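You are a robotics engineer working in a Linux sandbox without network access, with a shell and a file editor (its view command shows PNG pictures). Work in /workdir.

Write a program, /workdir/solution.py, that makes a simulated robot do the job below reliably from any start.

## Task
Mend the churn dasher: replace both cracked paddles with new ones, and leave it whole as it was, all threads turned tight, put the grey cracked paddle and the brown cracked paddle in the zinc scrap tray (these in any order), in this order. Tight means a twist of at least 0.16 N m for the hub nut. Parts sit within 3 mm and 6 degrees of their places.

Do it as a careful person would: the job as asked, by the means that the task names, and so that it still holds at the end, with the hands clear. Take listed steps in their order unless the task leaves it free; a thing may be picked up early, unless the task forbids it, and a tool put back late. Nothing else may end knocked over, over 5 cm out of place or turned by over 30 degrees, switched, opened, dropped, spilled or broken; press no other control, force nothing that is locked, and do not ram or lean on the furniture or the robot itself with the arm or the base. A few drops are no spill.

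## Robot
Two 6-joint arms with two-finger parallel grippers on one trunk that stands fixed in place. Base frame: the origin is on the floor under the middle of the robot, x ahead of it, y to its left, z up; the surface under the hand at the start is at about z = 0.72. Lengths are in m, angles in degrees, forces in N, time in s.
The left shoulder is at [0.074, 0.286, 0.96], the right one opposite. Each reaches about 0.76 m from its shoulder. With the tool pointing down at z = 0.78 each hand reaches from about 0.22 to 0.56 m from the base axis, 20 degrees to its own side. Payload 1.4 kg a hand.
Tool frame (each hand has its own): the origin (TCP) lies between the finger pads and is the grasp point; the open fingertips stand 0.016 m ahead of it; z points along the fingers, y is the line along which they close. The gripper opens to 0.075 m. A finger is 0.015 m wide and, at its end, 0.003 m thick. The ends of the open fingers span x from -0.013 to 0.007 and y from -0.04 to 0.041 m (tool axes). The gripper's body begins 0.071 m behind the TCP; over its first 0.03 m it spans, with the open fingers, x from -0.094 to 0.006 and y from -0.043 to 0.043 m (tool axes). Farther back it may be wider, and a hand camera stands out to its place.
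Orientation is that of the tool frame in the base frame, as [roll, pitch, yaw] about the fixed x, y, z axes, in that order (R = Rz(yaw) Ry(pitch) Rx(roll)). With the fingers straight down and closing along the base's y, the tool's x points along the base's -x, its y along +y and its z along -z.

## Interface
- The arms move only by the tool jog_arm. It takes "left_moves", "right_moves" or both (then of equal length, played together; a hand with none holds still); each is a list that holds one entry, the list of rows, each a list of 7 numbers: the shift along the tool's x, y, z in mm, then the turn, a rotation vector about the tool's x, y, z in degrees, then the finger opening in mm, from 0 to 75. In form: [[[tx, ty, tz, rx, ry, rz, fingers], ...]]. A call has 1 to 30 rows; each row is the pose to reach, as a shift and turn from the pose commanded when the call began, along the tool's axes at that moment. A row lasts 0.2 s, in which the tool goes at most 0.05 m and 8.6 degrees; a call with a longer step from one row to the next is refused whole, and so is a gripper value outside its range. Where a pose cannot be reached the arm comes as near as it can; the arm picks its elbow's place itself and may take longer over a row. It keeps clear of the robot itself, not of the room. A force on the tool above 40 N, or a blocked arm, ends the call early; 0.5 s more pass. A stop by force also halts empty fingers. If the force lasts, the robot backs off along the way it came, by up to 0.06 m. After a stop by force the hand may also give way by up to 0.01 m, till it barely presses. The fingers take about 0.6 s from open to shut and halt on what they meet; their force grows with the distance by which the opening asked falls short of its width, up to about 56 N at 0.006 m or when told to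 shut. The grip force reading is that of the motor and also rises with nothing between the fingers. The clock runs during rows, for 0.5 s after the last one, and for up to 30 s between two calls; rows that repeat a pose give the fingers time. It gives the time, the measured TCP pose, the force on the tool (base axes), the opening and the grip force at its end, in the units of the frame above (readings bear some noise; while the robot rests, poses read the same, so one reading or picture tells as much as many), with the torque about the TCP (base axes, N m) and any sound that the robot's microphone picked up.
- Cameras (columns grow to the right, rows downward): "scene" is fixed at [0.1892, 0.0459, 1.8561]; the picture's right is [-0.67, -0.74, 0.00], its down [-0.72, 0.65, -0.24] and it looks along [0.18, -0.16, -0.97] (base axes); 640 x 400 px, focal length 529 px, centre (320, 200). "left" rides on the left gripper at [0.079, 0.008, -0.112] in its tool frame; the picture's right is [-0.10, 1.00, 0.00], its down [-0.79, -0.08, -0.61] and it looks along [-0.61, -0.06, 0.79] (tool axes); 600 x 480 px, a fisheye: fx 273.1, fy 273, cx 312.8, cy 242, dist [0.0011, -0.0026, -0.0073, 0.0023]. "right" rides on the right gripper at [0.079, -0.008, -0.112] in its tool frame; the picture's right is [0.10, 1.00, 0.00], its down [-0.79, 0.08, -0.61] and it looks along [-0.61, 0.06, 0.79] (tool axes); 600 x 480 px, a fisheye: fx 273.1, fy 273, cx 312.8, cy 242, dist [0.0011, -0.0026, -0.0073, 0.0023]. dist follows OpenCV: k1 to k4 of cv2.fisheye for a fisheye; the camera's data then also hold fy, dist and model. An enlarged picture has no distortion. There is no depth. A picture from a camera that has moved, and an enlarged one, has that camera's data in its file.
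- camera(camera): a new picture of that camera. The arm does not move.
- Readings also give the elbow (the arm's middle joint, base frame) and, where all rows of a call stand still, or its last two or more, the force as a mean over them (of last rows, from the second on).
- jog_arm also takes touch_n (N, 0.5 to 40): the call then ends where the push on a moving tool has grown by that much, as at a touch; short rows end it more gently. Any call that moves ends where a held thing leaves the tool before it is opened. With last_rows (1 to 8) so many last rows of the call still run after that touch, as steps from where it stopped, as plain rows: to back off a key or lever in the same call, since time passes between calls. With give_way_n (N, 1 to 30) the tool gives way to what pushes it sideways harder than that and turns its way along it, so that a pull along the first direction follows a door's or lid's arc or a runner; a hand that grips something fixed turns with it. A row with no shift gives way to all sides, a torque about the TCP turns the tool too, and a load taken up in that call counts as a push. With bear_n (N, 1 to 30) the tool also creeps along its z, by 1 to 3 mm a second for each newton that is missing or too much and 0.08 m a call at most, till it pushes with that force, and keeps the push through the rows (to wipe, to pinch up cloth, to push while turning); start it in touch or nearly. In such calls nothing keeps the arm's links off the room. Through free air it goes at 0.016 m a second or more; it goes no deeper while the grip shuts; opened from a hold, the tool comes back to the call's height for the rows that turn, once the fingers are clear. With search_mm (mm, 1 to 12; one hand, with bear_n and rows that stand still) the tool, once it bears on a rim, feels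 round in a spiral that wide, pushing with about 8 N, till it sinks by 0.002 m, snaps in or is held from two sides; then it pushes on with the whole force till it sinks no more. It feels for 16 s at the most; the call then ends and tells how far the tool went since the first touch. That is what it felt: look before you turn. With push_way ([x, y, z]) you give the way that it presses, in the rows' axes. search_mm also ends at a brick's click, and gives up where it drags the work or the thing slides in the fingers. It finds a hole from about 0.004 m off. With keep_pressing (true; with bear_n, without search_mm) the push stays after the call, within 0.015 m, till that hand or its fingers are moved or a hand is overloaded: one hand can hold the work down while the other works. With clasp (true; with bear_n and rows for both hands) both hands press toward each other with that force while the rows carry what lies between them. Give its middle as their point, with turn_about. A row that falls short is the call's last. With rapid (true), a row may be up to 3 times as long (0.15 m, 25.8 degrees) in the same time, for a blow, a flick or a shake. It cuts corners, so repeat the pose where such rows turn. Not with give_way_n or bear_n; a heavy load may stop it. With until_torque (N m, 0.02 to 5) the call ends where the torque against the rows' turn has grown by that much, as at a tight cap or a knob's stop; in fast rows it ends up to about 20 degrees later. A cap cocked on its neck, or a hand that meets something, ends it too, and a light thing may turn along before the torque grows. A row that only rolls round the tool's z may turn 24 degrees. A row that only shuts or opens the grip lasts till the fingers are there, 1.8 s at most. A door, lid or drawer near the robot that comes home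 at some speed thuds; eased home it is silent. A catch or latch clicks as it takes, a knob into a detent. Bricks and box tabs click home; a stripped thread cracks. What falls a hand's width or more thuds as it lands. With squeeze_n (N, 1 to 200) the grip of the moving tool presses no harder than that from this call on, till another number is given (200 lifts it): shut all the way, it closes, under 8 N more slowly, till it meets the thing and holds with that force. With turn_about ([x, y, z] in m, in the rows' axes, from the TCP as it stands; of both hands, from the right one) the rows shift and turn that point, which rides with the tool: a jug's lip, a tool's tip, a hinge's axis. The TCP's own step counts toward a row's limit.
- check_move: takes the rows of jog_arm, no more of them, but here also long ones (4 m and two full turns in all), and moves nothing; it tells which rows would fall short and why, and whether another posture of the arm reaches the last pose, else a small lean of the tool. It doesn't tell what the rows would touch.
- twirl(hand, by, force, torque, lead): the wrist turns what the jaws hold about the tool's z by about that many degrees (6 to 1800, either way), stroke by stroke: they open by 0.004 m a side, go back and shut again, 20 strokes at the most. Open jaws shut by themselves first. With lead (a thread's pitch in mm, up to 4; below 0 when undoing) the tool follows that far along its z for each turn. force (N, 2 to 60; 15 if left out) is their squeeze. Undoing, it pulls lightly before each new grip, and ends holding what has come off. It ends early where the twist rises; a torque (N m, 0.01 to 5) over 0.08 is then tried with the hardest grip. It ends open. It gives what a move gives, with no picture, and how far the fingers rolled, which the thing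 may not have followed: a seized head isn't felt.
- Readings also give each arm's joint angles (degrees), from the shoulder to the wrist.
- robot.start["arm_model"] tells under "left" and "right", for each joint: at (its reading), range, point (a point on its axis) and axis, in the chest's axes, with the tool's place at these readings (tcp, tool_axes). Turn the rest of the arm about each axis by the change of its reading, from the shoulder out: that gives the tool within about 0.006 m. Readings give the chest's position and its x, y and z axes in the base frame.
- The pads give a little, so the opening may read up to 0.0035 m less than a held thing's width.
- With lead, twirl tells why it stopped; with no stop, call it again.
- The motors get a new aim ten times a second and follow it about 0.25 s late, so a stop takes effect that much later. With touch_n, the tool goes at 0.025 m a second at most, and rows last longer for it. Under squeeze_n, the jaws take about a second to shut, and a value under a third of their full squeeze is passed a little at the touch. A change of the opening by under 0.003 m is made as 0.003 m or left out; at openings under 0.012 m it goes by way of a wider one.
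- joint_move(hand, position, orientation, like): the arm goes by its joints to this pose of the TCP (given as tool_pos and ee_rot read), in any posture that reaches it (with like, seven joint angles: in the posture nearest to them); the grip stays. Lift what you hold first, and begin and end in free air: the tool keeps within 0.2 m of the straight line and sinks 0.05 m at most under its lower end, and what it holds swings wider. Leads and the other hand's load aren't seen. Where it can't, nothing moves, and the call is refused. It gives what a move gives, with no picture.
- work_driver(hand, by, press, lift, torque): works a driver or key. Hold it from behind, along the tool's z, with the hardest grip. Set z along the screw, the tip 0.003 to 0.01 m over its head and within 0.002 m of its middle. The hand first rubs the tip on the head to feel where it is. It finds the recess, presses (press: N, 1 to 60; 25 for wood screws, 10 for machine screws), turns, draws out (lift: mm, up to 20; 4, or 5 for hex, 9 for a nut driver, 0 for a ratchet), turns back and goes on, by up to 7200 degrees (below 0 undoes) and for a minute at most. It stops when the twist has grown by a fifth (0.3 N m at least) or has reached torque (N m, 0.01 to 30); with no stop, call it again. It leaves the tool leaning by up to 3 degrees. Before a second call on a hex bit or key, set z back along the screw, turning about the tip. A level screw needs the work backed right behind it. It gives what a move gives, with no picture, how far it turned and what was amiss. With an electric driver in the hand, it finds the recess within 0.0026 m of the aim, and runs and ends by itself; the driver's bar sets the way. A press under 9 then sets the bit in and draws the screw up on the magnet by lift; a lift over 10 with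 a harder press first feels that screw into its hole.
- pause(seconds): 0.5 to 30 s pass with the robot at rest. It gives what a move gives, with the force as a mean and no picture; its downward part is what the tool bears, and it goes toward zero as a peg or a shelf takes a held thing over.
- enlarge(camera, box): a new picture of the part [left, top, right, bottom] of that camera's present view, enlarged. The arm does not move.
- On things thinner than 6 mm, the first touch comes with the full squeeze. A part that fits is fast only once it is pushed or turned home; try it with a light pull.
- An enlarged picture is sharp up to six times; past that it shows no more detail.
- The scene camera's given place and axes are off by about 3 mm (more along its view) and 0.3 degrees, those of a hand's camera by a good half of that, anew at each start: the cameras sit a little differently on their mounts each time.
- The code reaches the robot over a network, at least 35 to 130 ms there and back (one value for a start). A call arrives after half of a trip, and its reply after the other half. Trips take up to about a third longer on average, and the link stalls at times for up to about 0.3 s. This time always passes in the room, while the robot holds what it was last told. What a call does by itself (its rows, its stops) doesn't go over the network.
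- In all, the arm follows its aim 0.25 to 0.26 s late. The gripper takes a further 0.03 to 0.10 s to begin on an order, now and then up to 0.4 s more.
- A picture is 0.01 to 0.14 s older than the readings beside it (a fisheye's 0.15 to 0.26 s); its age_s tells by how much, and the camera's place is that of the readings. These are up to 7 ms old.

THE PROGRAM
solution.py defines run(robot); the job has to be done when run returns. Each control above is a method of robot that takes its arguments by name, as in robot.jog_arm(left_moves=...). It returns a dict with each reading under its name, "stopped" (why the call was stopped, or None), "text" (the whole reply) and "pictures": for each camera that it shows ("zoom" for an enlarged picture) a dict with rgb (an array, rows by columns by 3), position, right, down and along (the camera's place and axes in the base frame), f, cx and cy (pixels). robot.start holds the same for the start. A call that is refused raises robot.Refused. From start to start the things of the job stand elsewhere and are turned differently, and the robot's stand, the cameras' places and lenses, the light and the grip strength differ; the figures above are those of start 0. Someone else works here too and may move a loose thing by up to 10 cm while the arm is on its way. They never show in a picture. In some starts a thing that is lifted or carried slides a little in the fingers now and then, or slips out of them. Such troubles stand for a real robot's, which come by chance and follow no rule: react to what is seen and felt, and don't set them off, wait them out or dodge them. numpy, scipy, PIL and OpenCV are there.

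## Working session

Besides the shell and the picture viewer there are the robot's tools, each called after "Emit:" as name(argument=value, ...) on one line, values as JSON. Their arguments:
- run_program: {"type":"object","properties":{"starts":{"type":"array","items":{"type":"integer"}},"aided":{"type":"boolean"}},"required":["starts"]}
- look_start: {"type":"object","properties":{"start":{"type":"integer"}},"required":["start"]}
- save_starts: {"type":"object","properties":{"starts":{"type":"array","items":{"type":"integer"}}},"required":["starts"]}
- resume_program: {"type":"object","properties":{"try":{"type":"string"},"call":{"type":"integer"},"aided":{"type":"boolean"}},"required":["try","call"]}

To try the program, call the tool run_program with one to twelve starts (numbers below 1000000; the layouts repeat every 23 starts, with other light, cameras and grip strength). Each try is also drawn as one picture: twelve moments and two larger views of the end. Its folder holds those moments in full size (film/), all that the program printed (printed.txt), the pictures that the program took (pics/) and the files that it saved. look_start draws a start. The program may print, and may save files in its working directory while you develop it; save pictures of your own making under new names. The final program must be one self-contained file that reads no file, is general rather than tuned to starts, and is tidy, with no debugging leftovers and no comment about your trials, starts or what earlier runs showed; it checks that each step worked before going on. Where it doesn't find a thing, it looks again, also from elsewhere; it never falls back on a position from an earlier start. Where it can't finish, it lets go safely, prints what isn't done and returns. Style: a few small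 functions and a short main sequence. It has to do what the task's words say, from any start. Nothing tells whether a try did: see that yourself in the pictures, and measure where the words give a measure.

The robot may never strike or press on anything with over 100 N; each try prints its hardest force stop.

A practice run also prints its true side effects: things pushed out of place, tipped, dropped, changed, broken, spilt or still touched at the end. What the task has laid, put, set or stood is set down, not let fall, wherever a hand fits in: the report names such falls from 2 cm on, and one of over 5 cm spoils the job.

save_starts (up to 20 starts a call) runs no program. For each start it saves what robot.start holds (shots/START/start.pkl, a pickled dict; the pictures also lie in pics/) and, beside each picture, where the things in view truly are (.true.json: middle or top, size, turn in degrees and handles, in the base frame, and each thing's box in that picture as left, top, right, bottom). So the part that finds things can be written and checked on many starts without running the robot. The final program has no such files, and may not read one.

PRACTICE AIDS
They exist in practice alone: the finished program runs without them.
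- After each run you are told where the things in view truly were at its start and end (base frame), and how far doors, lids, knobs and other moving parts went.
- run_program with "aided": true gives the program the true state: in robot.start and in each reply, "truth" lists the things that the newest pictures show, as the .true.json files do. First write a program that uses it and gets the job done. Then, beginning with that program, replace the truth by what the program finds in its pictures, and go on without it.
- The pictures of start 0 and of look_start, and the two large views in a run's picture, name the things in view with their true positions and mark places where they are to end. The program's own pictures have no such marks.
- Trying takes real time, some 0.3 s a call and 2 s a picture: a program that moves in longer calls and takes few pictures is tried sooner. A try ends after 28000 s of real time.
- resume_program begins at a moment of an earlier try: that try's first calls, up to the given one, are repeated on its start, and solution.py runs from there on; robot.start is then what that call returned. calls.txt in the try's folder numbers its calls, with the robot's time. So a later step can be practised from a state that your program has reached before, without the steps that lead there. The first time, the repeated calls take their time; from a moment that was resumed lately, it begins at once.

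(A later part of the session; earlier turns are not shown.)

View /workdir/v/a.png

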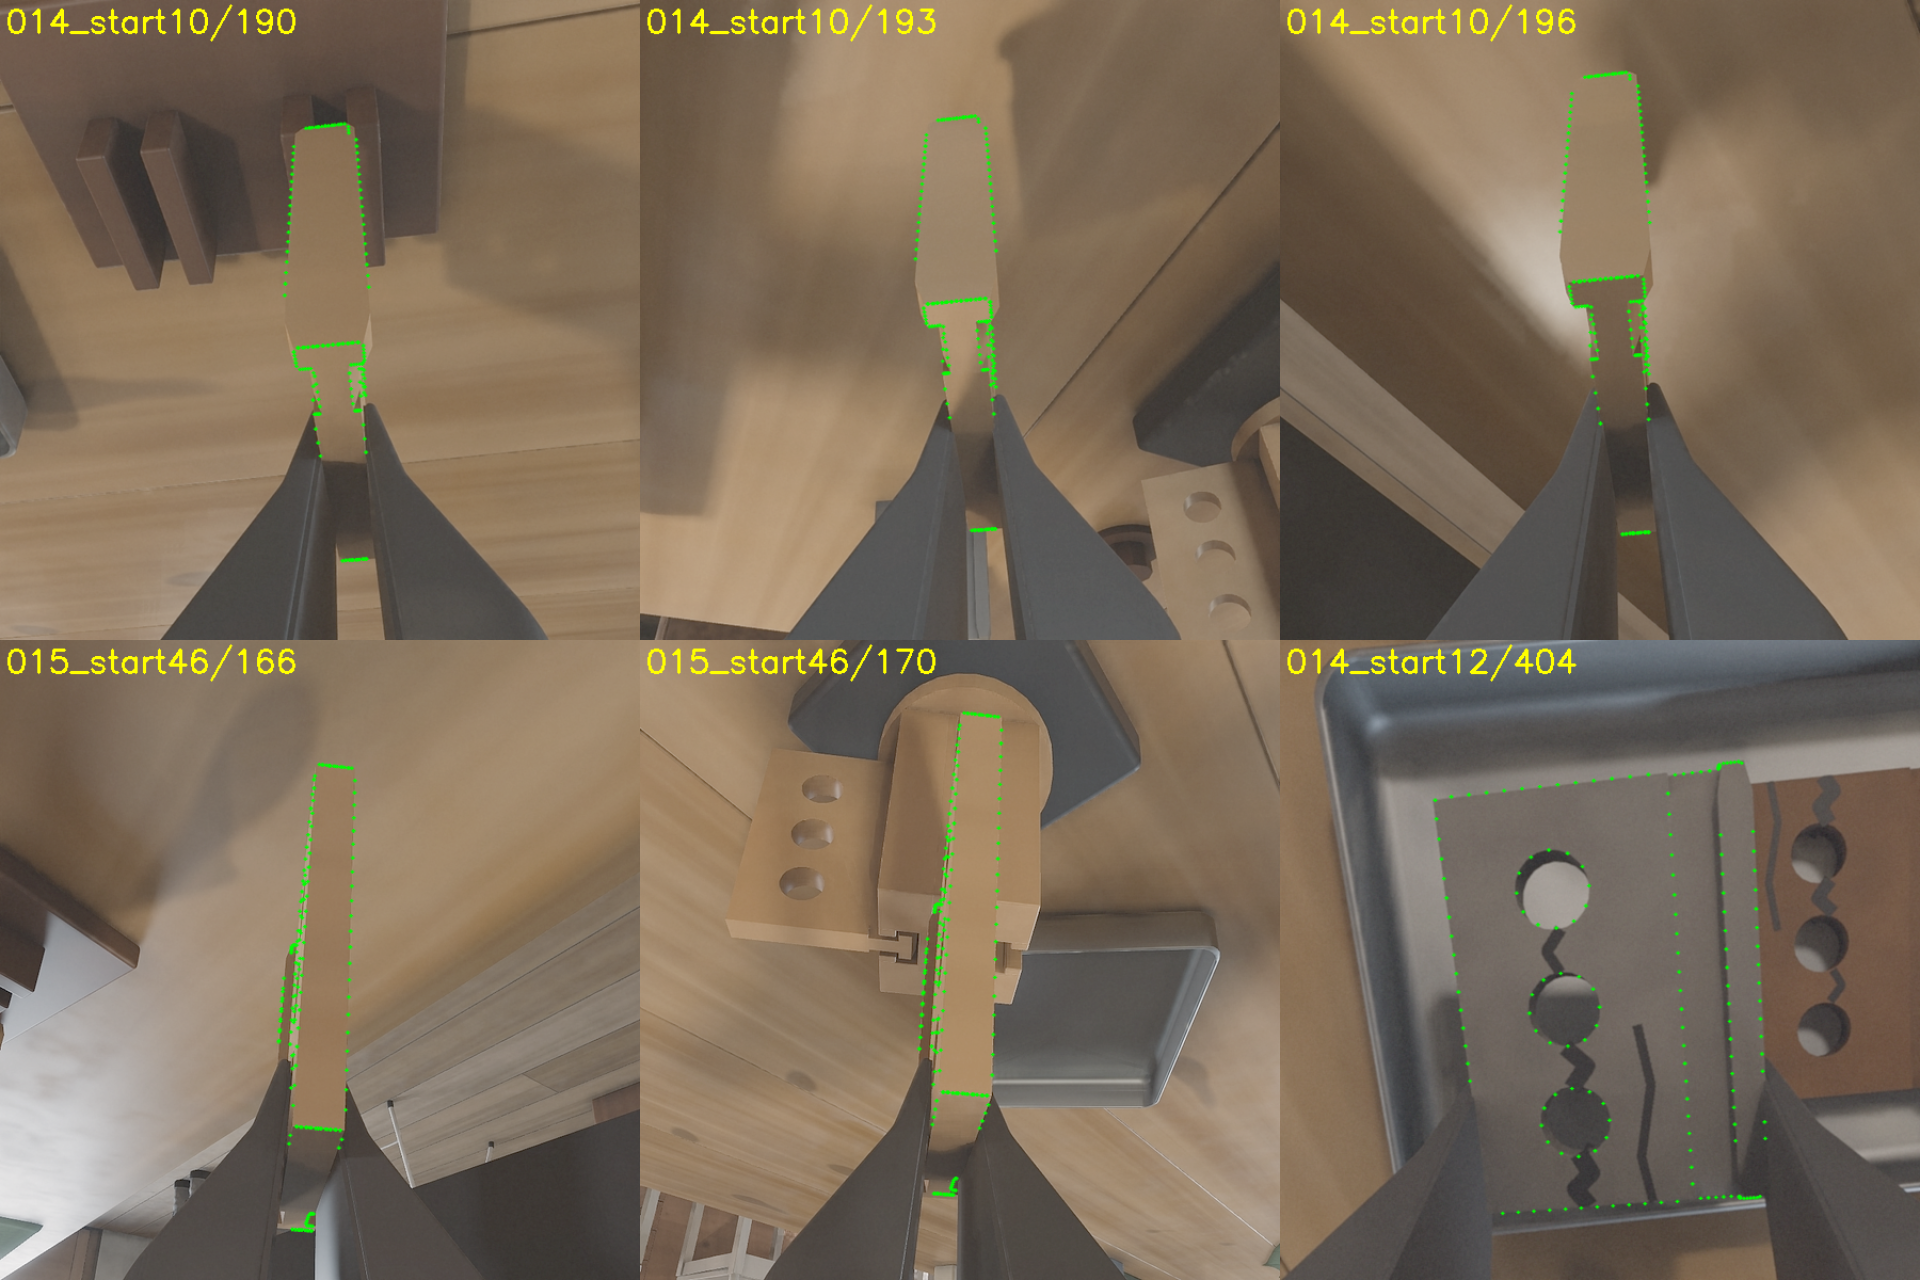

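```bash
cd /workdir/dev; ls; wc -l p*.py; cat build.sh; cat p1_geo.py
```

```text
ba.py
build.sh
cal.pkl
ck.py
dbg.py
dev.txt
e1.py
e2.py
e3.py
e4.py
e5.py
e6.py
e7.py
ed.py
embed.py
items.pkl
items2.pkl
kin.py
ld.py
ld2.py
lg.sh
lib0.py
mock.py
mont.py
o1.txt
o2.txt
old
p1_geo.py
p2_vis.py
p3_arm.py
p4_job.py
p5_do.py
rec.py
rp.py
rpall.sh
seq.pkl
sub.py
t1.py
t10.py
t11.py
t12.py
t13.py
t14.py
t15.py
t16.py
t17.py
t18.py
t19.py
t2.py
t20.py
t21.py
t22.py
t23.py
t24.py
t25.py
t26.py
t27.py
t28.py
t29.py
t3.py
t30.py
t31.py
t32.py
t33.py
t34.py
t35.py
t36.py
t37.py
t38.py
t4.py
t40.py
t41.py
t42.py
t43.py
t44.py
t45.py
t46.py
t5.py
t6.py
t7.py
t8.py
t9.py
vis0.py
x0.py
x1.py
  251 p1_geo.py
  168 p2_vis.py
  253 p3_arm.py
  221 p4_job.py
  408 p5_do.py
 1301 total
#!/bin/sh
cd /workdir/dev; cat p1_geo.py p2_vis.py p3_arm.py p4_job.py p5_do.py "$@" > ../solution.py; python3 -m py_compile ../solution.py && echo built
"""Mends the churn dasher, then lays the cracked paddles in the scrap tray.

Things are found by fitting their edges to the pictures, and each look through a
hand's camera also refines that arm's calibration. A part that no single grasp can
take to its goal is set down on the table on the way and grasped anew.
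Lengths are in m, angles in degrees, and a pose is a 4 x 4 matrix.
"""
from collections import namedtuple
from itertools import product

import cv2
import numpy as np
from numpy.linalg import inv, norm, solve
from scipy.spatial import ConvexHull
from scipy.spatial.transform import Rotation

TABLE = 0.72
HUB_TOP, STUD_TOP = 0.1343, 0.150
NUT_HEIGHT, NUT_FLANGE, NUT_PITCH, THREAD = 0.024, 0.0065, 0.00125, 0.008
UP = np.array([0.0, 0.0, 1.0])


class Trouble(Exception):
    """A step did not work."""


# ---------------------------------------------------------------- poses

def shift(x=0.0, y=0.0, z=0.0):
    point = np.stack(np.broadcast_arrays(x, y, z), -1)
    pose = np.zeros(point.shape[:-1] + (4, 4)) + np.eye(4)
    pose[..., :3, 3] = point
    return pose


def turn(axis, degrees):
    i, j = {"x": (1, 2), "y": (2, 0), "z": (0, 1)}[axis]
    cos, sin = np.cos(np.radians(degrees)), np.sin(np.radians(degrees))
    pose = np.zeros(np.shape(degrees) + (4, 4)) + np.eye(4)
    pose[..., i, i], pose[..., i, j], pose[..., j, i], pose[..., j, j] = cos, -sin, sin, cos
    return pose


def to_pose(vector):
    """The pose for a shift and a rotation vector (radians)."""
    pose = np.eye(4)
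    pose[:3, :3], pose[:3, 3] = cv2.Rodrigues(np.array(vector[3:], float))[0], vector[:3]
    return pose


def to_vector(pose):
    return np.concatenate([pose[..., :3, 3], Rotation.from_matrix(pose[..., :3, :3]).as_rotvec()], -1)


def moved(pose, points):
    return points @ np.swapaxes(pose[..., :3, :3], -1, -2) + pose[..., None, :3, 3]


def apart(a, b):
    """The distance and the angle between two poses."""
    gap = inv(a) @ b
    cos = (np.trace(gap, axis1=-2, axis2=-1) - 2) / 2
    return norm(gap[..., :3, 3], axis=-1), np.degrees(np.arccos(cos.clip(-1, 1)))


def alike(a, b, distance, angle):
    gaps = apart(a, b)
    return (gaps[0] < distance) & (gaps[1] < angle)


def spread(shifts, degrees):
    """A pose's covariance from its deviations along and about each axis."""
    return np.diag(np.r_[np.ones(3) * shifts, np.ones(3) * np.radians(degrees)] ** 2)


def adjoint(pose):
    """Takes a small motion given in the frame `pose` to the parent frame."""
    axes = pose[:3, :3]
    return np.block([[axes, np.cross(pose[:3, 3], axes.T).T], [np.zeros((3, 3)), axes]])


def seen_from(frame, covariance):
    return adjoint(frame) @ covariance @ adjoint(frame).T


def grid(xs, ys, yaws, stances=(np.eye(4),)):
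    """Each stance at each place and heading."""
    x, y, yaw = np.meshgrid(xs, ys, yaws)
    return ((shift(x, y) @ turn("z", yaw)).reshape(-1, 1, 4, 4) @ stances).reshape(-1, 4, 4)


def hand_pose(point, yaw, lean):
    """Fingers down, camera toward `yaw`, the wrist leaning to the camera's side."""
    return shift(*point) @ turn("z", yaw) @ turn("x", 180) @ turn("y", -lean)


# ---------------------------------------------------------------- shapes

# marks: rows of a point on an edge, the edge's direction and its two faces' normals
# smooth: marks that show only on the outline; solids: convex bodies that hide marks
Shape = namedtuple("Shape", "marks smooth solids")


def solid(corners):
    planes = np.unique(ConvexHull(corners).equations.round(6), axis=0)
    return Shape(np.zeros((0, 4, 3)), np.zeros(0, bool), [planes])


def block(outline, bottom, top):
    return solid([(x, y, z) for x, y in outline[::1 + len(outline) // 20] for z in (bottom, top)])


def edges(outline, bottom, top, which="top bottom sides", round_=False, pace=0.004):
    """Marks along the edges of an upright prism."""
    outline = np.c_[outline, np.zeros(len(outline))]
    sides = np.roll(outline, -1, 0) - outline
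    normals = np.cross(sides, UP) / norm(sides, axis=1)[:, None]
    marks, smooth = [], []
    for k, (corner, side, normal) in enumerate(zip(outline, sides, normals)):
        lines = {"top": (corner + top * UP, side, UP),
                 "bottom": (corner + bottom * UP, side, -UP),
                 "sides": (corner + bottom * UP, (top - bottom) * UP, normals[k - 1])}
        for name in which.split():
            start, line, other = lines[name]
            count = max(1, round(norm(line) / min(pace, pace if round_ else norm(line) / 5)))
            marks += [(start + line * (i + 1) / (count + 1), line / norm(line), normal, other)
                      for i in range(count)]
            smooth += [round_ and name == "sides"] * count
    return Shape(np.array(marks), np.array(smooth), [])


def prism(outline, bottom, top, *args, **options):
    return join(edges(outline, bottom, top, *args, **options), block(outline, bottom, top))


def ring(radius, count=12):
    """The edge of a hole in a face that looks up."""
    points = np.c_[circle(1, count), np.zeros(count)]
    marks = [(radius * point, np.cross(UP, point), UP, UP) for point in points]
    return Shape(np.array(marks), np.zeros(count, bool), [])


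def circle(radius, count):
    angles = np.arange(count) * 2 * np.pi / count
    return radius * np.c_[np.cos(angles), np.sin(angles)]


def strip(x0, x1, width):
    return [(x0, -width / 2), (x1, -width / 2), (x1, width / 2), (x0, width / 2)]


def mirrored(half):
    return [(x, -y) for x, y in half] + half[::-1]


def rounded(length, width, radius):
    centres = np.array(strip(radius - length / 2, length / 2 - radius, width - 2 * radius))
    arc = circle(radius, 12)
    return [centres[k] + arc[(6 + 3 * k + i) % 12] for k in range(4) for i in range(4)]


def put(pose, shape):
    marks = shape.marks @ pose[:3, :3].T
    marks[:, 0] += pose[:3, 3]
    return Shape(marks, shape.smooth, [planes @ inv(pose) for planes in shape.solids])


def join(*shapes):
    return Shape(np.concatenate([shape.marks for shape in shapes]),
                 np.concatenate([shape.smooth for shape in shapes]),
                 [planes for shape in shapes for planes in shape.solids])


def blank(shape):
    """The shape as something that only hides other things."""
    return Shape(shape.marks[:0], shape.smooth[:0], shape.solids)


# ---------------------------------------------------------------- the things of the job

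# boxes: poses and half sizes of what a hand must keep clear of
# stances: how it rests on the table; twins: turns that leave it looking the same
Kind = namedtuple("Kind", "shape boxes stances twins grasps", defaults=[()])
Grasp = namedtuple("Grasp", "pose opening width cost")

TONGUE = [(-0.0312, 0.0058), (-0.0267, 0.0058), (-0.0267, 0.003), (-0.0161, 0.003)]
BLADE = strip(-0.0161, 0.0325, 0.009)
SLOT = [(0.026, 0.005), (0.0202, 0.005), (0.0202, 0.0082), (0.012, 0.0082)]
BODY = [np.linalg.matrix_power([[0, -1], [1, 0]], k) @ corner
        for k in range(4) for corner in [(0.026, -0.026)] + mirrored(SLOT)]


def nut_grasp(lean):
    return hand_pose((0, 0, 0.021), 0, lean) @ shift(z=-0.007)


# A paddle's frame is at its middle, with its T-shaped tongue toward -x.
PADDLE = Kind(
    join(edges(mirrored(TONGUE + [(-0.0161, 0.0045), (0.0325, 0.0045)]), -0.045, 0.045, "top bottom"),
         *[edges(mirrored([end]), -0.045, 0.045, "top bottom", pace=0.0009) for end in (TONGUE[0], BLADE[2])],
         prism(strip(-0.0325, -0.026, 0.015), -0.035, 0.035, "sides"),
         prism(BLADE, -0.045, 0.045, "sides"),
         block(strip(-0.0312, -0.0267, 0.0116), -0.045, 0.045),
         block(strip(-0.0267, -0.0161, 0.006), -0.045, 0.045),
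         *[put(shift(0.0095, -side * 0.0045, z) @ turn("x", side * 90), ring(0.0078))
           for side in (-1, 1) for z in (-0.025, 0, 0.025)]),
    [(shift(), (0.0325, 0.0075, 0.045))],
    np.array([shift(z=0.045), *(shift(z=0.006) @ turn("x", [90, -90]) @ turn("z", [-3, 3]))]),
    turn("x", [0, 180]),
    [Grasp(hand_pose((0.004, 0, 0.031), yaw, lean), 36, 0.009, abs(lean - 20) / 80)
     for yaw in (0, 180) for lean in (0, 10, 20, 30, 40)]
    + [Grasp(hand_pose((0, -0.006 * np.sign(yaw * lean), 0.02), yaw, lean) @ shift(z=-0.016),
             75, 0.065, 0.3) for yaw in (-90, 90) for lean in (-90, -72, -62, -50, 62, 72, 90)])
NUT = Kind(
    join(prism(circle(0.027, 48), 0, NUT_FLANGE, round_=True),
         prism(circle(0.0157, 30), NUT_FLANGE, NUT_HEIGHT, round_=True),
         put(shift(z=NUT_HEIGHT), ring(0.0041)), put(turn("x", 180), ring(0.0041))),
    [(shift(z=NUT_HEIGHT / 2), (0.026, 0.026, NUT_HEIGHT / 2))],
    shift(z=[0]), turn("z", np.arange(0, 360, 15)),
    [Grasp(nut_grasp(lean), 60, 0.031, abs(lean - 18) / 40) for lean in (8, 18, 26)])
HUB = Kind(
    join(prism(rounded(0.109, 0.109, 0.004), 0, 0.018, round_=True, pace=0.008),
         prism(circle(0.0363, 40), 0.038, 0.044, "top", round_=True),
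         prism(circle(0.004, 10), HUB_TOP, STUD_TOP, "sides", round_=True, pace=0.002),
         put(turn("z", 45), join(edges(BODY, 0, HUB_TOP, "top", round_=True, pace=0.002),
                                 prism(strip(-0.026, 0.026, 0.052), 0.044, HUB_TOP, "bottom sides")))),
    [(shift(z=0.01), (0.055, 0.055, 0.01)), (shift(z=0.075), (0.004, 0.004, 0.075)),
     (turn("z", 45) @ shift(z=HUB_TOP / 2), (0.026, 0.026, HUB_TOP / 2))],
    shift(z=[0]), turn("z", [0, 90, 180, 270]))
REST = Kind(
    join(prism(strip(-0.0416, 0.0416, 0.128), 0, 0.011),
         *[put(shift(y=y + side), prism(strip(-0.0115, 0.0355, 0.0085), 0.011, 0.033, "top sides"))
           for y in (-0.03, 0.03) for side in (-0.0094, 0.0094)]),
    [(shift(z=0.006), (0.042, 0.065, 0.006)), (shift(0.012, 0, 0.017), (0.024, 0.044, 0.017))],
    shift(z=[0]), shift(z=[0]))
TRAY = Kind(
    join(edges(rounded(0.2, 0.15, 0.014), 0, 0.03, "top", round_=True, pace=0.006),
         edges(rounded(0.19, 0.14, 0.012), 0, 0.03, "bottom", round_=True, pace=0.006),
         block(rounded(0.186, 0.136, 0.012), 0, 0.004),
         *[put(wall, block(strip(-0.001, 0.001, length), 0, 0.029))
           for wall, length in [(shift(x), 0.13) for x in (-0.097, 0.097)]
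           + [(shift(y=y) @ turn("z", 90), 0.18) for y in (-0.072, 0.072)]]),
    [(shift(z=0.002), (0.1, 0.075, 0.002))]
    + [(shift(x, 0, 0.015), (0.003, 0.075, 0.015)) for x in (-0.097, 0.097)]
    + [(shift(0, y, 0.015), (0.1, 0.003, 0.015)) for y in (-0.072, 0.072)],
    shift(z=[0]), turn("z", [0, 180]))

HUB_SLOTS = turn("z", [45, 135, 225, 315]) @ shift(0.0453, 0, 0.089)
REST_SLOTS = shift(-0.0005, [-0.03, 0.03], 0.0565)
NUT_SEAT = shift(z=HUB_TOP)
TRAY_FLOOR = shift(z=0.004)
```

```bash
cd /workdir/dev; cat p2_vis.py p3_arm.py
```

```text
# ---------------------------------------------------------------- pictures

Fit = namedtuple("Fit", "pose score covariance surprise")


def picture_pose(picture):
    pose = shift(*picture["position"])
    axes = np.c_[picture["right"], picture["down"], picture["along"]]
    pose[:3, :3] = Rotation.from_matrix(axes).as_matrix()
    return pose


def enlarged(robot, camera, pixels):
    """An enlarged picture of the part of a camera's view that holds these pixels."""
    size = robot.start["pictures"][camera]["rgb"].shape[1::-1]
    middle, half = (pixels.min(0) + pixels.max(0)) / 2, np.ptp(pixels, axis=0).max() / 2 + 12
    low = np.clip(middle - half, 0, np.subtract(size, 60))
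    box = [int(v) for v in np.r_[low, np.clip(middle + half, low + 60, size)]]
    return robot.enlarge(camera=camera, box=box)["pictures"]["zoom"]


def in_sight(points, solids, eye):
    """Which of the points none of the solids hides from `eye`."""
    planes = np.concatenate(solids)
    firsts = np.cumsum([0] + [len(s) for s in solids[:-1]])
    near = points @ planes[:, :3].T + planes[:, 3] + 2e-4
    fall = near - (planes[:, :3] @ eye + planes[:, 3] + 2e-4)
    crossing = near / np.where(np.abs(fall) < 1e-12, -1e-12, fall)
    enters = np.maximum.reduceat(np.where(fall > 1e-12, crossing, 0), firsts, axis=1)
    leaves = np.minimum.reduceat(np.where(fall > 1e-12, 1, crossing), firsts, axis=1)
    return (enters.clip(0) >= leaves.clip(None, 1)).all(1)


def best(fits):
    return max(fits, key=lambda fit: fit.score - 0.004 * fit.surprise)


class View:
    """A picture without distortion, its camera's pose and what hides things in it."""

    def __init__(self, picture, pose, cover):
        self.rgb, self.pose, self.cover = picture["rgb"], pose, cover
        self.focal, self.centre = picture["f"], np.array([picture["cx"], picture["cy"]]) - 0.5
        self.size = np.array(self.rgb.shape[1::-1])
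        self.image = cv2.GaussianBlur(np.log(self.rgb.astype(np.float32) + 12), (0, 0), 0.8)
        self.maps = {}
        self.wary = False  # for a lost thing: most of it has to show, and marks that crowd count once

    def pixels(self, points):
        return points[:, :2] / points[:, 2:].clip(0.01) * self.focal + self.centre

    def marks(self, shape, pose):
        """The marks of a shape that show, and how many are needed for a full score."""
        eye = (inv(pose) @ self.pose)[:3, 3]
        facing = np.einsum("nkd,nd->nk", shape.marks[:, 2:], eye - shape.marks[:, 0]) > 0
        marks = shape.marks[np.where(shape.smooth, facing[:, 0] != facing[:, 1], facing.any(1))]
        marks = marks[in_sight(marks[:, 0], shape.solids, eye)]
        if self.wary:
            points = moved(inv(self.pose) @ pose, marks[:, 0])
            cells = (points[:, :2] / points[:, 2:] * points[:, 2].mean() / 0.004).round()
            marks = marks[np.unique(cells @ (1, 1000), return_index=True)[1]]
        shown = in_sight(moved(pose, marks[:, 0]), self.cover.solids, self.pose[:3, 3])
        return marks[shown], (0.8 if self.wary else 0.35) * len(marks)

    def project(self, marks, pose, border=4):
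        """The marks in the camera's frame, their pixels and the edges' normals there."""
        seen = inv(self.pose) @ pose
        points = moved(seen, marks[:, 0])
        pixels = self.pixels(points)
        along = self.pixels(points + 1e-3 * marks[:, 1] @ seen[:3, :3].T) - pixels
        length = norm(along, axis=1) + 1e-9
        keep = ((pixels > border) & (pixels < self.size - 1 - border)).all(1)
        keep &= (points[:, 2] > 0.02) & (length * points[:, 2] > 2.5e-4 * self.focal)
        return points[keep], pixels[keep], (along[:, ::-1] * (1, -1) / length[:, None])[keep]

    def edges(self, pixels, normals, reach):
        """How far along each normal the picture's edge lies, and how clear it is."""
        step = max(1.0, reach / 3)
        count = int(3 * reach / step) + 4
        across = np.arange(-count, count + 1) * step
        along = normals[:, ::-1] * (1, -1)
        grid = (pixels[:, None, None] + normals[:, None, None] * across[:, None, None]
                + along[:, None, None] * np.arange(-3, 4)[:, None]).astype(np.float32)
        colours = cv2.remap(self.image, grid.reshape(len(pixels), -1, 2), None, cv2.INTER_LINEAR,
                            borderMode=cv2.BORDER_REPLICATE).reshape(*grid.shape[:3], 3).mean(2)
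        change = norm(colours[:, 2:] - colours[:, :-2], axis=2)
        before, here, after = change[:, :-2], change[:, 1:-1], change[:, 2:]
        peak = (here >= before) & (here > after)
        bend = np.where(peak, before - 2 * here + after, -1)
        offsets = across[2:-2] + step * 0.5 * (before - after) / bend
        grain = 0.04 + 1.5 * np.percentile(change, 30, axis=1)[:, None]
        weights = peak * here ** 2 / (here ** 2 + grain ** 2) * np.exp(-0.5 * (offsets / reach) ** 2)
        total = weights.sum(1)
        return (weights * offsets).sum(1) / (total + 1e-9), total / (total + 0.3), weights.max(1)

    def fit(self, shape, pose, expected, prior):
        """Draws the shape's pose onto the picture's edges; `prior` is its covariance about the expected one."""
        start, stiffness = inv(expected), inv(prior)
        for k, reach in enumerate((10, 7, 5, 4, 3, 2, 2, 1.5, 1.2, 1, 1)):
            if k % 4 == 0:
                marks, needed = self.marks(shape, pose)
            points, pixels, normals = self.project(marks, pose)
            if len(points) < 20:
                return Fit(pose, 0.0, prior, 0.0)
            offsets, weights, clear = self.edges(pixels, normals, reach)
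            slope = np.c_[normals, -(normals * points[:, :2]).sum(1) / points[:, 2]]
            slope *= self.focal / points[:, 2:]
            jacobian = np.c_[slope, np.cross(points, slope)] @ adjoint(inv(self.pose) @ pose)
            weighted = jacobian.T * weights / (5 * reach ** 2)
            information = weighted @ jacobian + stiffness
            pull = weighted @ offsets - stiffness @ to_vector(start @ pose)
            pose = pose @ to_pose(solve(information, pull))
        gap = to_vector(start @ pose)
        return Fit(pose, clear.sum() / (10 + max(len(clear), needed)), inv(information), gap @ stiffness @ gap)

    def edge_maps(self, cell):
        """Coarse maps of edge strength for twelve directions."""
        if cell not in self.maps:
            smooth = cv2.GaussianBlur(self.image, (0, 0), 0.45 * cell)
            dx, dy = cv2.Scharr(smooth, -1, 1, 0) / 16, cv2.Scharr(smooth, -1, 0, 1) / 16
            xx, yy, xy = (dx * dx).sum(2), (dy * dy).sum(2), (dx * dy).sum(2)
            strength = np.sqrt(np.hypot(xx - yy, 2 * xy))
            strength /= strength + 0.03 + cv2.blur(strength, (8 * cell, 8 * cell))
            angle = np.arctan2(2 * xy, xx - yy)
            maps = [cv2.GaussianBlur(strength * np.cos(angle - k * np.pi / 6).clip(0) ** 2,
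                                     (0, 0), 0.6 * cell)[::cell, ::cell] for k in range(12)]
            self.maps[cell] = np.pad(maps - np.mean(maps, 0), ((0, 0), (60, 60), (60, 60)))
        return self.maps[cell]

    def slide(self, shape, pose, reach, cell):
        """Slides a thing over the table, within reach, to where its outline matches best."""
        marks, needed = self.marks(shape, pose)
        points, pixels, normals = self.project(marks, pose, -10 * cell)
        if len(points) < 20:
            return -1.0, pose
        middle, maps = points.mean(0), self.edge_maps(cell)
        span = min(48, int(reach * self.focal / middle[2] / cell) + 1)
        windows = np.lib.stride_tricks.sliding_window_view(maps, (2 * span + 1,) * 2, (1, 2))
        way = np.round(np.arctan2(normals[:, 1], normals[:, 0]) * 12 / np.pi).astype(int) % 12
        left, top = (np.round(pixels / cell).astype(int) + 60 - span).T
        match = windows[way, top, left].sum(0) / (10 + max(len(points), needed))
        peak = np.unravel_index(match.argmax(), match.shape)
        offset = (np.array(peak[::-1]) - span) * cell * middle[2] / self.focal
        old, new = np.array([middle, middle + (*offset, 0)]) @ self.pose[:3, :3].T
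        return match[peak], shift(*new * (old[2] * new[2] + 1e-3) / (new[2] ** 2 + 1e-3) - old) @ pose

    def search(self, shape, poses, reach, keep):
        """The likeliest poses of a thing, each at the height of one of these and near it."""
        step = 1 if self.wary else 1 + len(shape.marks) // 400
        shape = Shape(shape.marks[::step], shape.smooth[::step], shape.solids)
        distance = norm(poses[:, :3, 3].mean(0) - self.pose[:3, 3])
        cell = int(np.clip(0.0025 * self.focal / distance, 2, 6))
        for count in (4 * keep, keep):
            found, poses = [self.slide(shape, pose, reach, cell) for pose in poses], []
            near = min(reach / 4, 0.006)
            for _, pose in sorted(found, key=lambda entry: -entry[0]):
                if len(poses) < count and not any(alike(pose, other, near, 1200 * near) for other in poses):
                    poses.append(pose)
            reach = min(reach, 0.025)
        return poses

    def locate(self, shape, poses, prior, reach):
        """The best fit of a thing that lies within reach of one of these poses."""
        ranges = shift(*np.outer(poses[0, :3, 3] - self.pose[:3, 3], (0, -0.02, 0.02, -0.045, 0.045)))
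        starts = self.search(shape, (ranges[:, None] @ poses).reshape(-1, 4, 4), reach, 6)
        return best(self.fit(shape, start, poses[0], prior) for start in [poses[0]] + starts)


# ---------------------------------------------------------------- arms

UPPER_ARM, FOREARM, WRIST, TOOL = 0.264, 0.2522, 0.0741, np.array([0.044, 0.0, 0.166])
LIMITS = np.array([(-140, 140), (-88, 118), (14, 161), (-74, 102), (-88, 88), (-118, 118)])
# for each joint: its play, the lead that its friction takes, and how fast that lead builds up
BACKLASH = np.array([0.18, 0.04, 0.02, 0.04, 0.08, 0.07])
FRICTION = np.array([0.43, 0.85, 0.65, 0.46, 0.58, 0.47])
ONSET = np.array([8, 10, 6, 1.5, 5, 2.5])
# balls (x, y, z, radius) that stand for a finger, the rest of the hand and the forearm
FINGER_BALLS = np.array([(x, thickness / 2, z, thickness / 2) for z, back, thickness in [
    (0.004, -0.008, 0.004), (-0.014, -0.02, 0.007), (-0.034, -0.04, 0.014), (-0.058, -0.075, 0.02)]
    for x in (0.005 - thickness / 2, back)])
HAND_BALLS = np.array(
    [(x, y, -0.076, 0.006) for x in (-0.09, -0.044, 0.002) for y in (-0.04, 0.04)]
    + [(-0.044, 0, -0.12, 0.055), (-0.044, 0, -0.175, 0.05), (0.035, 0, -0.13, 0.018), (0.082, 0, -0.12, 0.03)])
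FOREARM_BALLS = np.array([(0, 0, 0, 0.055), (0, 0, -0.07, 0.05)])
FINGER = solid([(0.007, -0.0005, 0.017), (-0.003, -0.0005, 0.017), (0.007, 0.004, 0.017),
                (0.008, -0.0005, -0.07), (0.008, 0.02, -0.06), (-0.08, 0, -0.07), (-0.08, 0.012, -0.07)])
Sight = namedtuple("Sight", "anchor joints seen covariance")


def hand_balls(opening):
    finger = FINGER_BALLS + (0, opening / 2000, 0, 0)
    return np.r_[finger, finger * (1, -1, 1, 1), HAND_BALLS]


def hover(hand):
    """The pose from which a hand sees what it is about to grasp, or has let go."""
    return shift(z=0.04) @ hand @ shift(z=-0.02)


def forearm_pose(joints):
    """The pose of the forearm's end in the shoulder's frame."""
    yaw, shoulder, elbow = np.moveaxis(joints, -1, 0)[:3]
    return turn("z", yaw) @ shift(0.02) @ turn("y", shoulder) @ shift(z=UPPER_ARM) @ turn("y", elbow) @ shift(z=FOREARM)


def tool_pose(joints):
    wrist, side, roll = np.moveaxis(joints, -1, 0)[3:]
    return forearm_pose(joints) @ turn("y", wrist) @ shift(z=WRIST) @ turn("x", side) @ turn("z", roll) @ shift(*TOOL)


def joint_angles(pose):
    """The inverse of tool_pose."""
    x, y, z = np.moveaxis(pose[..., :3, 3] - pose[..., :3, :3] @ TOOL, -1, 0)
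    yaw = np.arctan2(y, x)
    axes = turn("z", -np.degrees(yaw)) @ pose
    pitch = np.arctan2(axes[..., 0, 2], axes[..., 2, 2]) % (2 * np.pi)
    out, up = np.hypot(x, y) - 0.02 - WRIST * np.sin(pitch), z - WRIST * np.cos(pitch)
    cos = (out ** 2 + up ** 2 - UPPER_ARM ** 2 - FOREARM ** 2) / (2 * UPPER_ARM * FOREARM)
    elbow = np.arccos(cos.clip(-1, 1))
    shoulder = np.arctan2(out, up) - np.arctan2(FOREARM * np.sin(elbow), UPPER_ARM + FOREARM * cos)
    return np.degrees(np.stack([
        yaw, shoulder, elbow, pitch - shoulder - elbow, -np.arcsin(axes[..., 1, 2].clip(-1, 1)),
        np.arctan2(axes[..., 1, 0], axes[..., 1, 1])], -1))


def tool_slopes(joints):
    """The tool's motion in its own frame for each joint's turn and each motion of the shoulder."""
    back = inv(tool_pose(joints))
    return np.c_[to_vector(back @ tool_pose(joints + np.degrees(1e-4) * np.eye(6))).T / 1e-4, adjoint(back)]


def paced(path, rows):
    """Samples a path of joint angles whose pieces take so many rows each, easing in and out."""
    along = np.r_[0, np.cumsum(rows + 1e-6)]
    parts = np.linspace(0, 1, int(1.3 * along[-1]) + 2)[1:]
    parts = (parts - 0.3 * np.sin(2 * np.pi * parts) / (2 * np.pi)) * along[-1]
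    return np.transpose([np.interp(parts, along, column) for column in path.T])


class Arm:
    """One arm. Its poses are true ones: readings corrected by the calibration."""

    def __init__(self, robot, side, state):
        self.robot, self.side, self.state = robot, side, state
        sign = 1 if side == "left" else -1
        self.lens = robot.start["pictures"][side]
        self.given_shoulder = self.shoulder = shift(0.06, 0.3 * sign, 0.96)
        self.given_mount = self.mount = inv(self.read()) @ picture_pose(self.lens)
        self.offsets, self.sights = np.zeros(6), []
        self.home = hand_pose((0.24, 0.5 * sign, 0.98), 180 + 30 * sign, 0)
        self.command, self.bias = self.motors, np.zeros(6)  # bias: what the joints lag by even in free air
        self.opening, self.holds, self.still = 75, None, True
        self.adrift = True  # after a stop the commanded pose is known only roughly

    def reading(self, name):
        return np.array(self.state[f"{self.side}_{name}"], float)

    def read(self):
        pose = shift(*self.reading("tool_pos"))
        pose[:3, :3] = Rotation.from_euler("xyz", self.reading("ee_rot"), degrees=True).as_matrix()
        return pose

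    @property
    def motors(self):
        return joint_angles(inv(self.given_shoulder) @ self.read())

    @property
    def joints(self):
        motors = self.motors
        return motors - (0.7 * (self.command - self.bias - motors)).clip(-BACKLASH, BACKLASH)

    @property
    def pose(self):
        return self.forward(self.joints)

    def forward(self, joints):
        return self.shoulder @ tool_pose(joints + self.offsets)

    def inverse(self, pose):
        return joint_angles(inv(self.shoulder) @ pose) - self.offsets

    def margin(self, pose):
        """How far the joints stay from their limits; below 0 the pose is out of reach."""
        low, high = LIMITS[:, 0] - self.offsets.clip(None, 0), LIMITS[:, 1] - self.offsets.clip(0)
        joints = self.inverse(pose)
        return np.minimum(joints - low, high - joints).min(-1)

    def bearing(self, point):
        """The heading from a point toward this arm's shoulder."""
        x, y = self.shoulder[:2, 3] - point[:2]
        return np.degrees(np.arctan2(y, x))

    def calibrate(self, anchor, seen, covariance):
        """Refits the joints' offsets, the shoulder and the camera's mount to all sights of standing things."""
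        self.sights.append(Sight(anchor, self.joints, seen, covariance))
        anchors = list(dict.fromkeys(id(sight.anchor) for sight in self.sights))
        deviations = np.r_[np.radians([0.7, 0.8, 0.8, 3, 2.5, 4]), 0.012, 0.007, 0.005, np.radians([0.4, 0.6, 0.1]),
                           [0.0015] * 3, np.radians([0.25] * 3), [0.05, 0.05, 0.3] * len(anchors)]
        tip = np.zeros((3, len(deviations)))  # the readings are best in the middle of the work space
        tip[:, :12] = tool_slopes(joint_angles(hand_pose((0.36, 0, -0.16), 180, 0)))[:3] / 0.002
        stiffness, sag = np.diag(deviations ** -2.0) + tip.T @ tip, np.zeros(len(deviations))
        sag[[1, 10]] = np.radians([1.1, -1])  # the upper arm droops, which a tilt of the shoulder offsets
        values = sag
        for _ in range(3):
            information, pull = stiffness.copy(), stiffness @ (sag - values)
            for sight in self.sights:
                in_tool = self.given_mount @ to_pose(values[12:18]) @ sight.seen
                joints, first = sight.joints + np.degrees(values[:6]), 18 + 3 * anchors.index(id(sight.anchor))
                x, y, yaw = values[first:first + 3]
                slopes = np.zeros((6, len(values)))
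                slopes[:, :18] = np.c_[adjoint(inv(in_tool)) @ tool_slopes(joints), adjoint(inv(sight.seen))]
                slopes[[0, 1, 5], range(first, first + 3)] = -1
                pose = self.given_shoulder @ to_pose(values[6:12]) @ tool_pose(joints) @ in_tool
                gap = to_vector(inv(pose) @ sight.anchor @ to_pose((x, y, 0, 0, 0, yaw)))
                weighted = slopes.T @ inv(sight.covariance + seen_from(inv(in_tool), spread(0.0006, 0.25)))
                information, pull = information + weighted @ slopes, pull + weighted @ gap
            values = values + solve(information, pull)
        self.offsets, self.shoulder = np.degrees(values[:6]), self.given_shoulder @ to_pose(values[6:12])
        self.mount = self.given_mount @ to_pose(values[12:18])

    def view(self, points, cover):
        """An enlarged picture from the hand's camera that shows these points."""
        if not self.still:
            self.state.update(self.robot.pause(seconds=0.5))
            self.still = True
        pose = self.pose @ self.mount
        rays = moved(inv(pose), points)
        off_axis = norm(rays[:, :2], axis=1)[:, None] + 1e-9
        angles = np.arctan2(off_axis, rays[:, 2:]).clip(0, 0.8)
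        pixels = rays[:, :2] / off_axis * angles * self.lens["f"] + (self.lens["cx"], self.lens["cy"])
        picture = enlarged(self.robot, self.side, pixels)
        finger = put(shift(y=self.reading("opening") / 2), FINGER)
        fingers = join(finger, put(np.diag([1.0, -1, 1, 1]), finger))
        return View(picture, pose, join(put(self.pose, fingers), *cover))

    def play(self, aims, opening=None, **options):
        """Commands these joint angles, a row each; tells why the call stopped early, if it did."""
        if opening not in (None, self.opening):
            self.opening, aims = opening, np.r_[[self.command], aims]
        for first in range(0, len(aims), 30):
            steps = to_vector(inv(tool_pose(self.command)) @ tool_pose(aims[first:first + 30]))
            rows = [step + [self.opening] for step in (steps * np.repeat([1e3, 180 / np.pi], 3)).tolist()]
            self.state.update(self.robot.jog_arm(**{f"{self.side}_moves": [rows]}, **options))
            stopped, self.still = self.state["stopped"], False
            self.command = self.motors + self.bias if stopped else aims[first + len(rows) - 1]
            self.adrift |= bool(stopped)
            if self.holds and self.reading("opening") < self.holds - 0.004:
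                self.holds = None
                raise Trouble(f"a part slipped out of the {self.side} hand")
            if stopped:
                return stopped
        return None

    def follow(self, joints, opening=None, **options):
        """Runs through these joint angles, a row each, leading each joint by what its friction takes."""
        leads = [(self.command - self.bias - self.joints).clip(-FRICTION, FRICTION)]
        for step in np.diff(joints, axis=0, prepend=[self.joints]):
            leads.append((leads[-1] + ONSET * step).clip(-FRICTION, FRICTION))
        return self.play(joints + self.bias + leads[1:], opening, **options)

    def learn(self, pose):
        """Takes note of how far a move through free air has ended from its aim."""
        if not self.adrift and alike(self.pose, pose, 0.008, 5):
            self.bias = (self.bias + (0.4 * (self.inverse(pose) - self.joints)).clip(-0.3, 0.3)).clip(-1, 1)

    def push(self, pose, speed=0.06, **options):
        """Aims straight at a pose, whatever the hand bears against."""
        if self.margin(pose) < -2:
            raise Trouble(f"the {self.side} arm cannot reach {pose[:3, 3].round(3)}")
        start = self.pose
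        path = self.inverse(start @ [to_pose(part * to_vector(inv(start) @ pose)) for part in np.linspace(0, 1, 21)])
        distance, angle = apart(start, pose)
        rows = np.maximum(max(distance / (0.2 * speed), angle / 4) / 20, abs(np.diff(path, axis=0)).max(1) / (80 * speed))
        return self.follow(paced(path, rows), **options)

    def move(self, pose, speed=0.06, within=0.003, tries=2):
        """Goes straight to a pose and makes up for what the soft joints leave."""
        for _ in range(tries):
            if self.push(pose, speed):
                raise Trouble(f"the {self.side} hand met something")
            self.learn(pose)
            if alike(self.pose, pose, within, 1000 * within):
                return

    def descend(self, pose):
        """Lowers the hand to a pose in stages; tells whether it got there."""
        for stage in shift(z=[0.036, 0.018, 0]) @ pose:
            self.move(stage, within=0.002)
            if self.pose[2, 3] > stage[2, 3] + 0.006:
                return False
        return True

    def sweep(self, path, opening=None, pace=15, **options):
        """Runs along a finely sampled path of joint angles, each joint by `pace` a row at most."""
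        poses = self.forward(path)
        distances, angles = apart(poses[:-1], poses[1:])
        rows = np.max([distances / 0.04, angles / 22, (abs(np.diff(path, axis=0)) / pace).max(1)], axis=0)
        return self.follow(paced(path, rows), opening, rapid=True, **options)

    def back_off(self):
        """Draws the hand straight up and then back, as far as it reaches."""
        for ways in shift(z=[0.03, 0.02, 0.01]) @ self.pose, hover(self.pose)[None]:
            for way in ways[self.margin(ways) > 0][:1]:
                self.push(way, 0.08)

    def fingers(self, opening):
        """Sets the fingers and gives the opening that they reach."""
        self.holds, self.opening = None, opening
        self.play(self.command[None])
        return self.reading("opening")

    def go_home(self):
        """Sends the arm home by its joints, after which the commanded pose is known."""
        angles = Rotation.from_matrix(self.home[:3, :3]).as_euler("xyz", degrees=True)
        self.state.update(self.robot.joint_move(
            hand=self.side, position=self.home[:3, 3].tolist(), orientation=angles.tolist(),
            like=self.reading("joint angles").tolist()))
        self.adrift = bool(self.state["stopped"])
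        self.command = self.motors if self.adrift else joint_angles(inv(self.given_shoulder) @ self.home)
```

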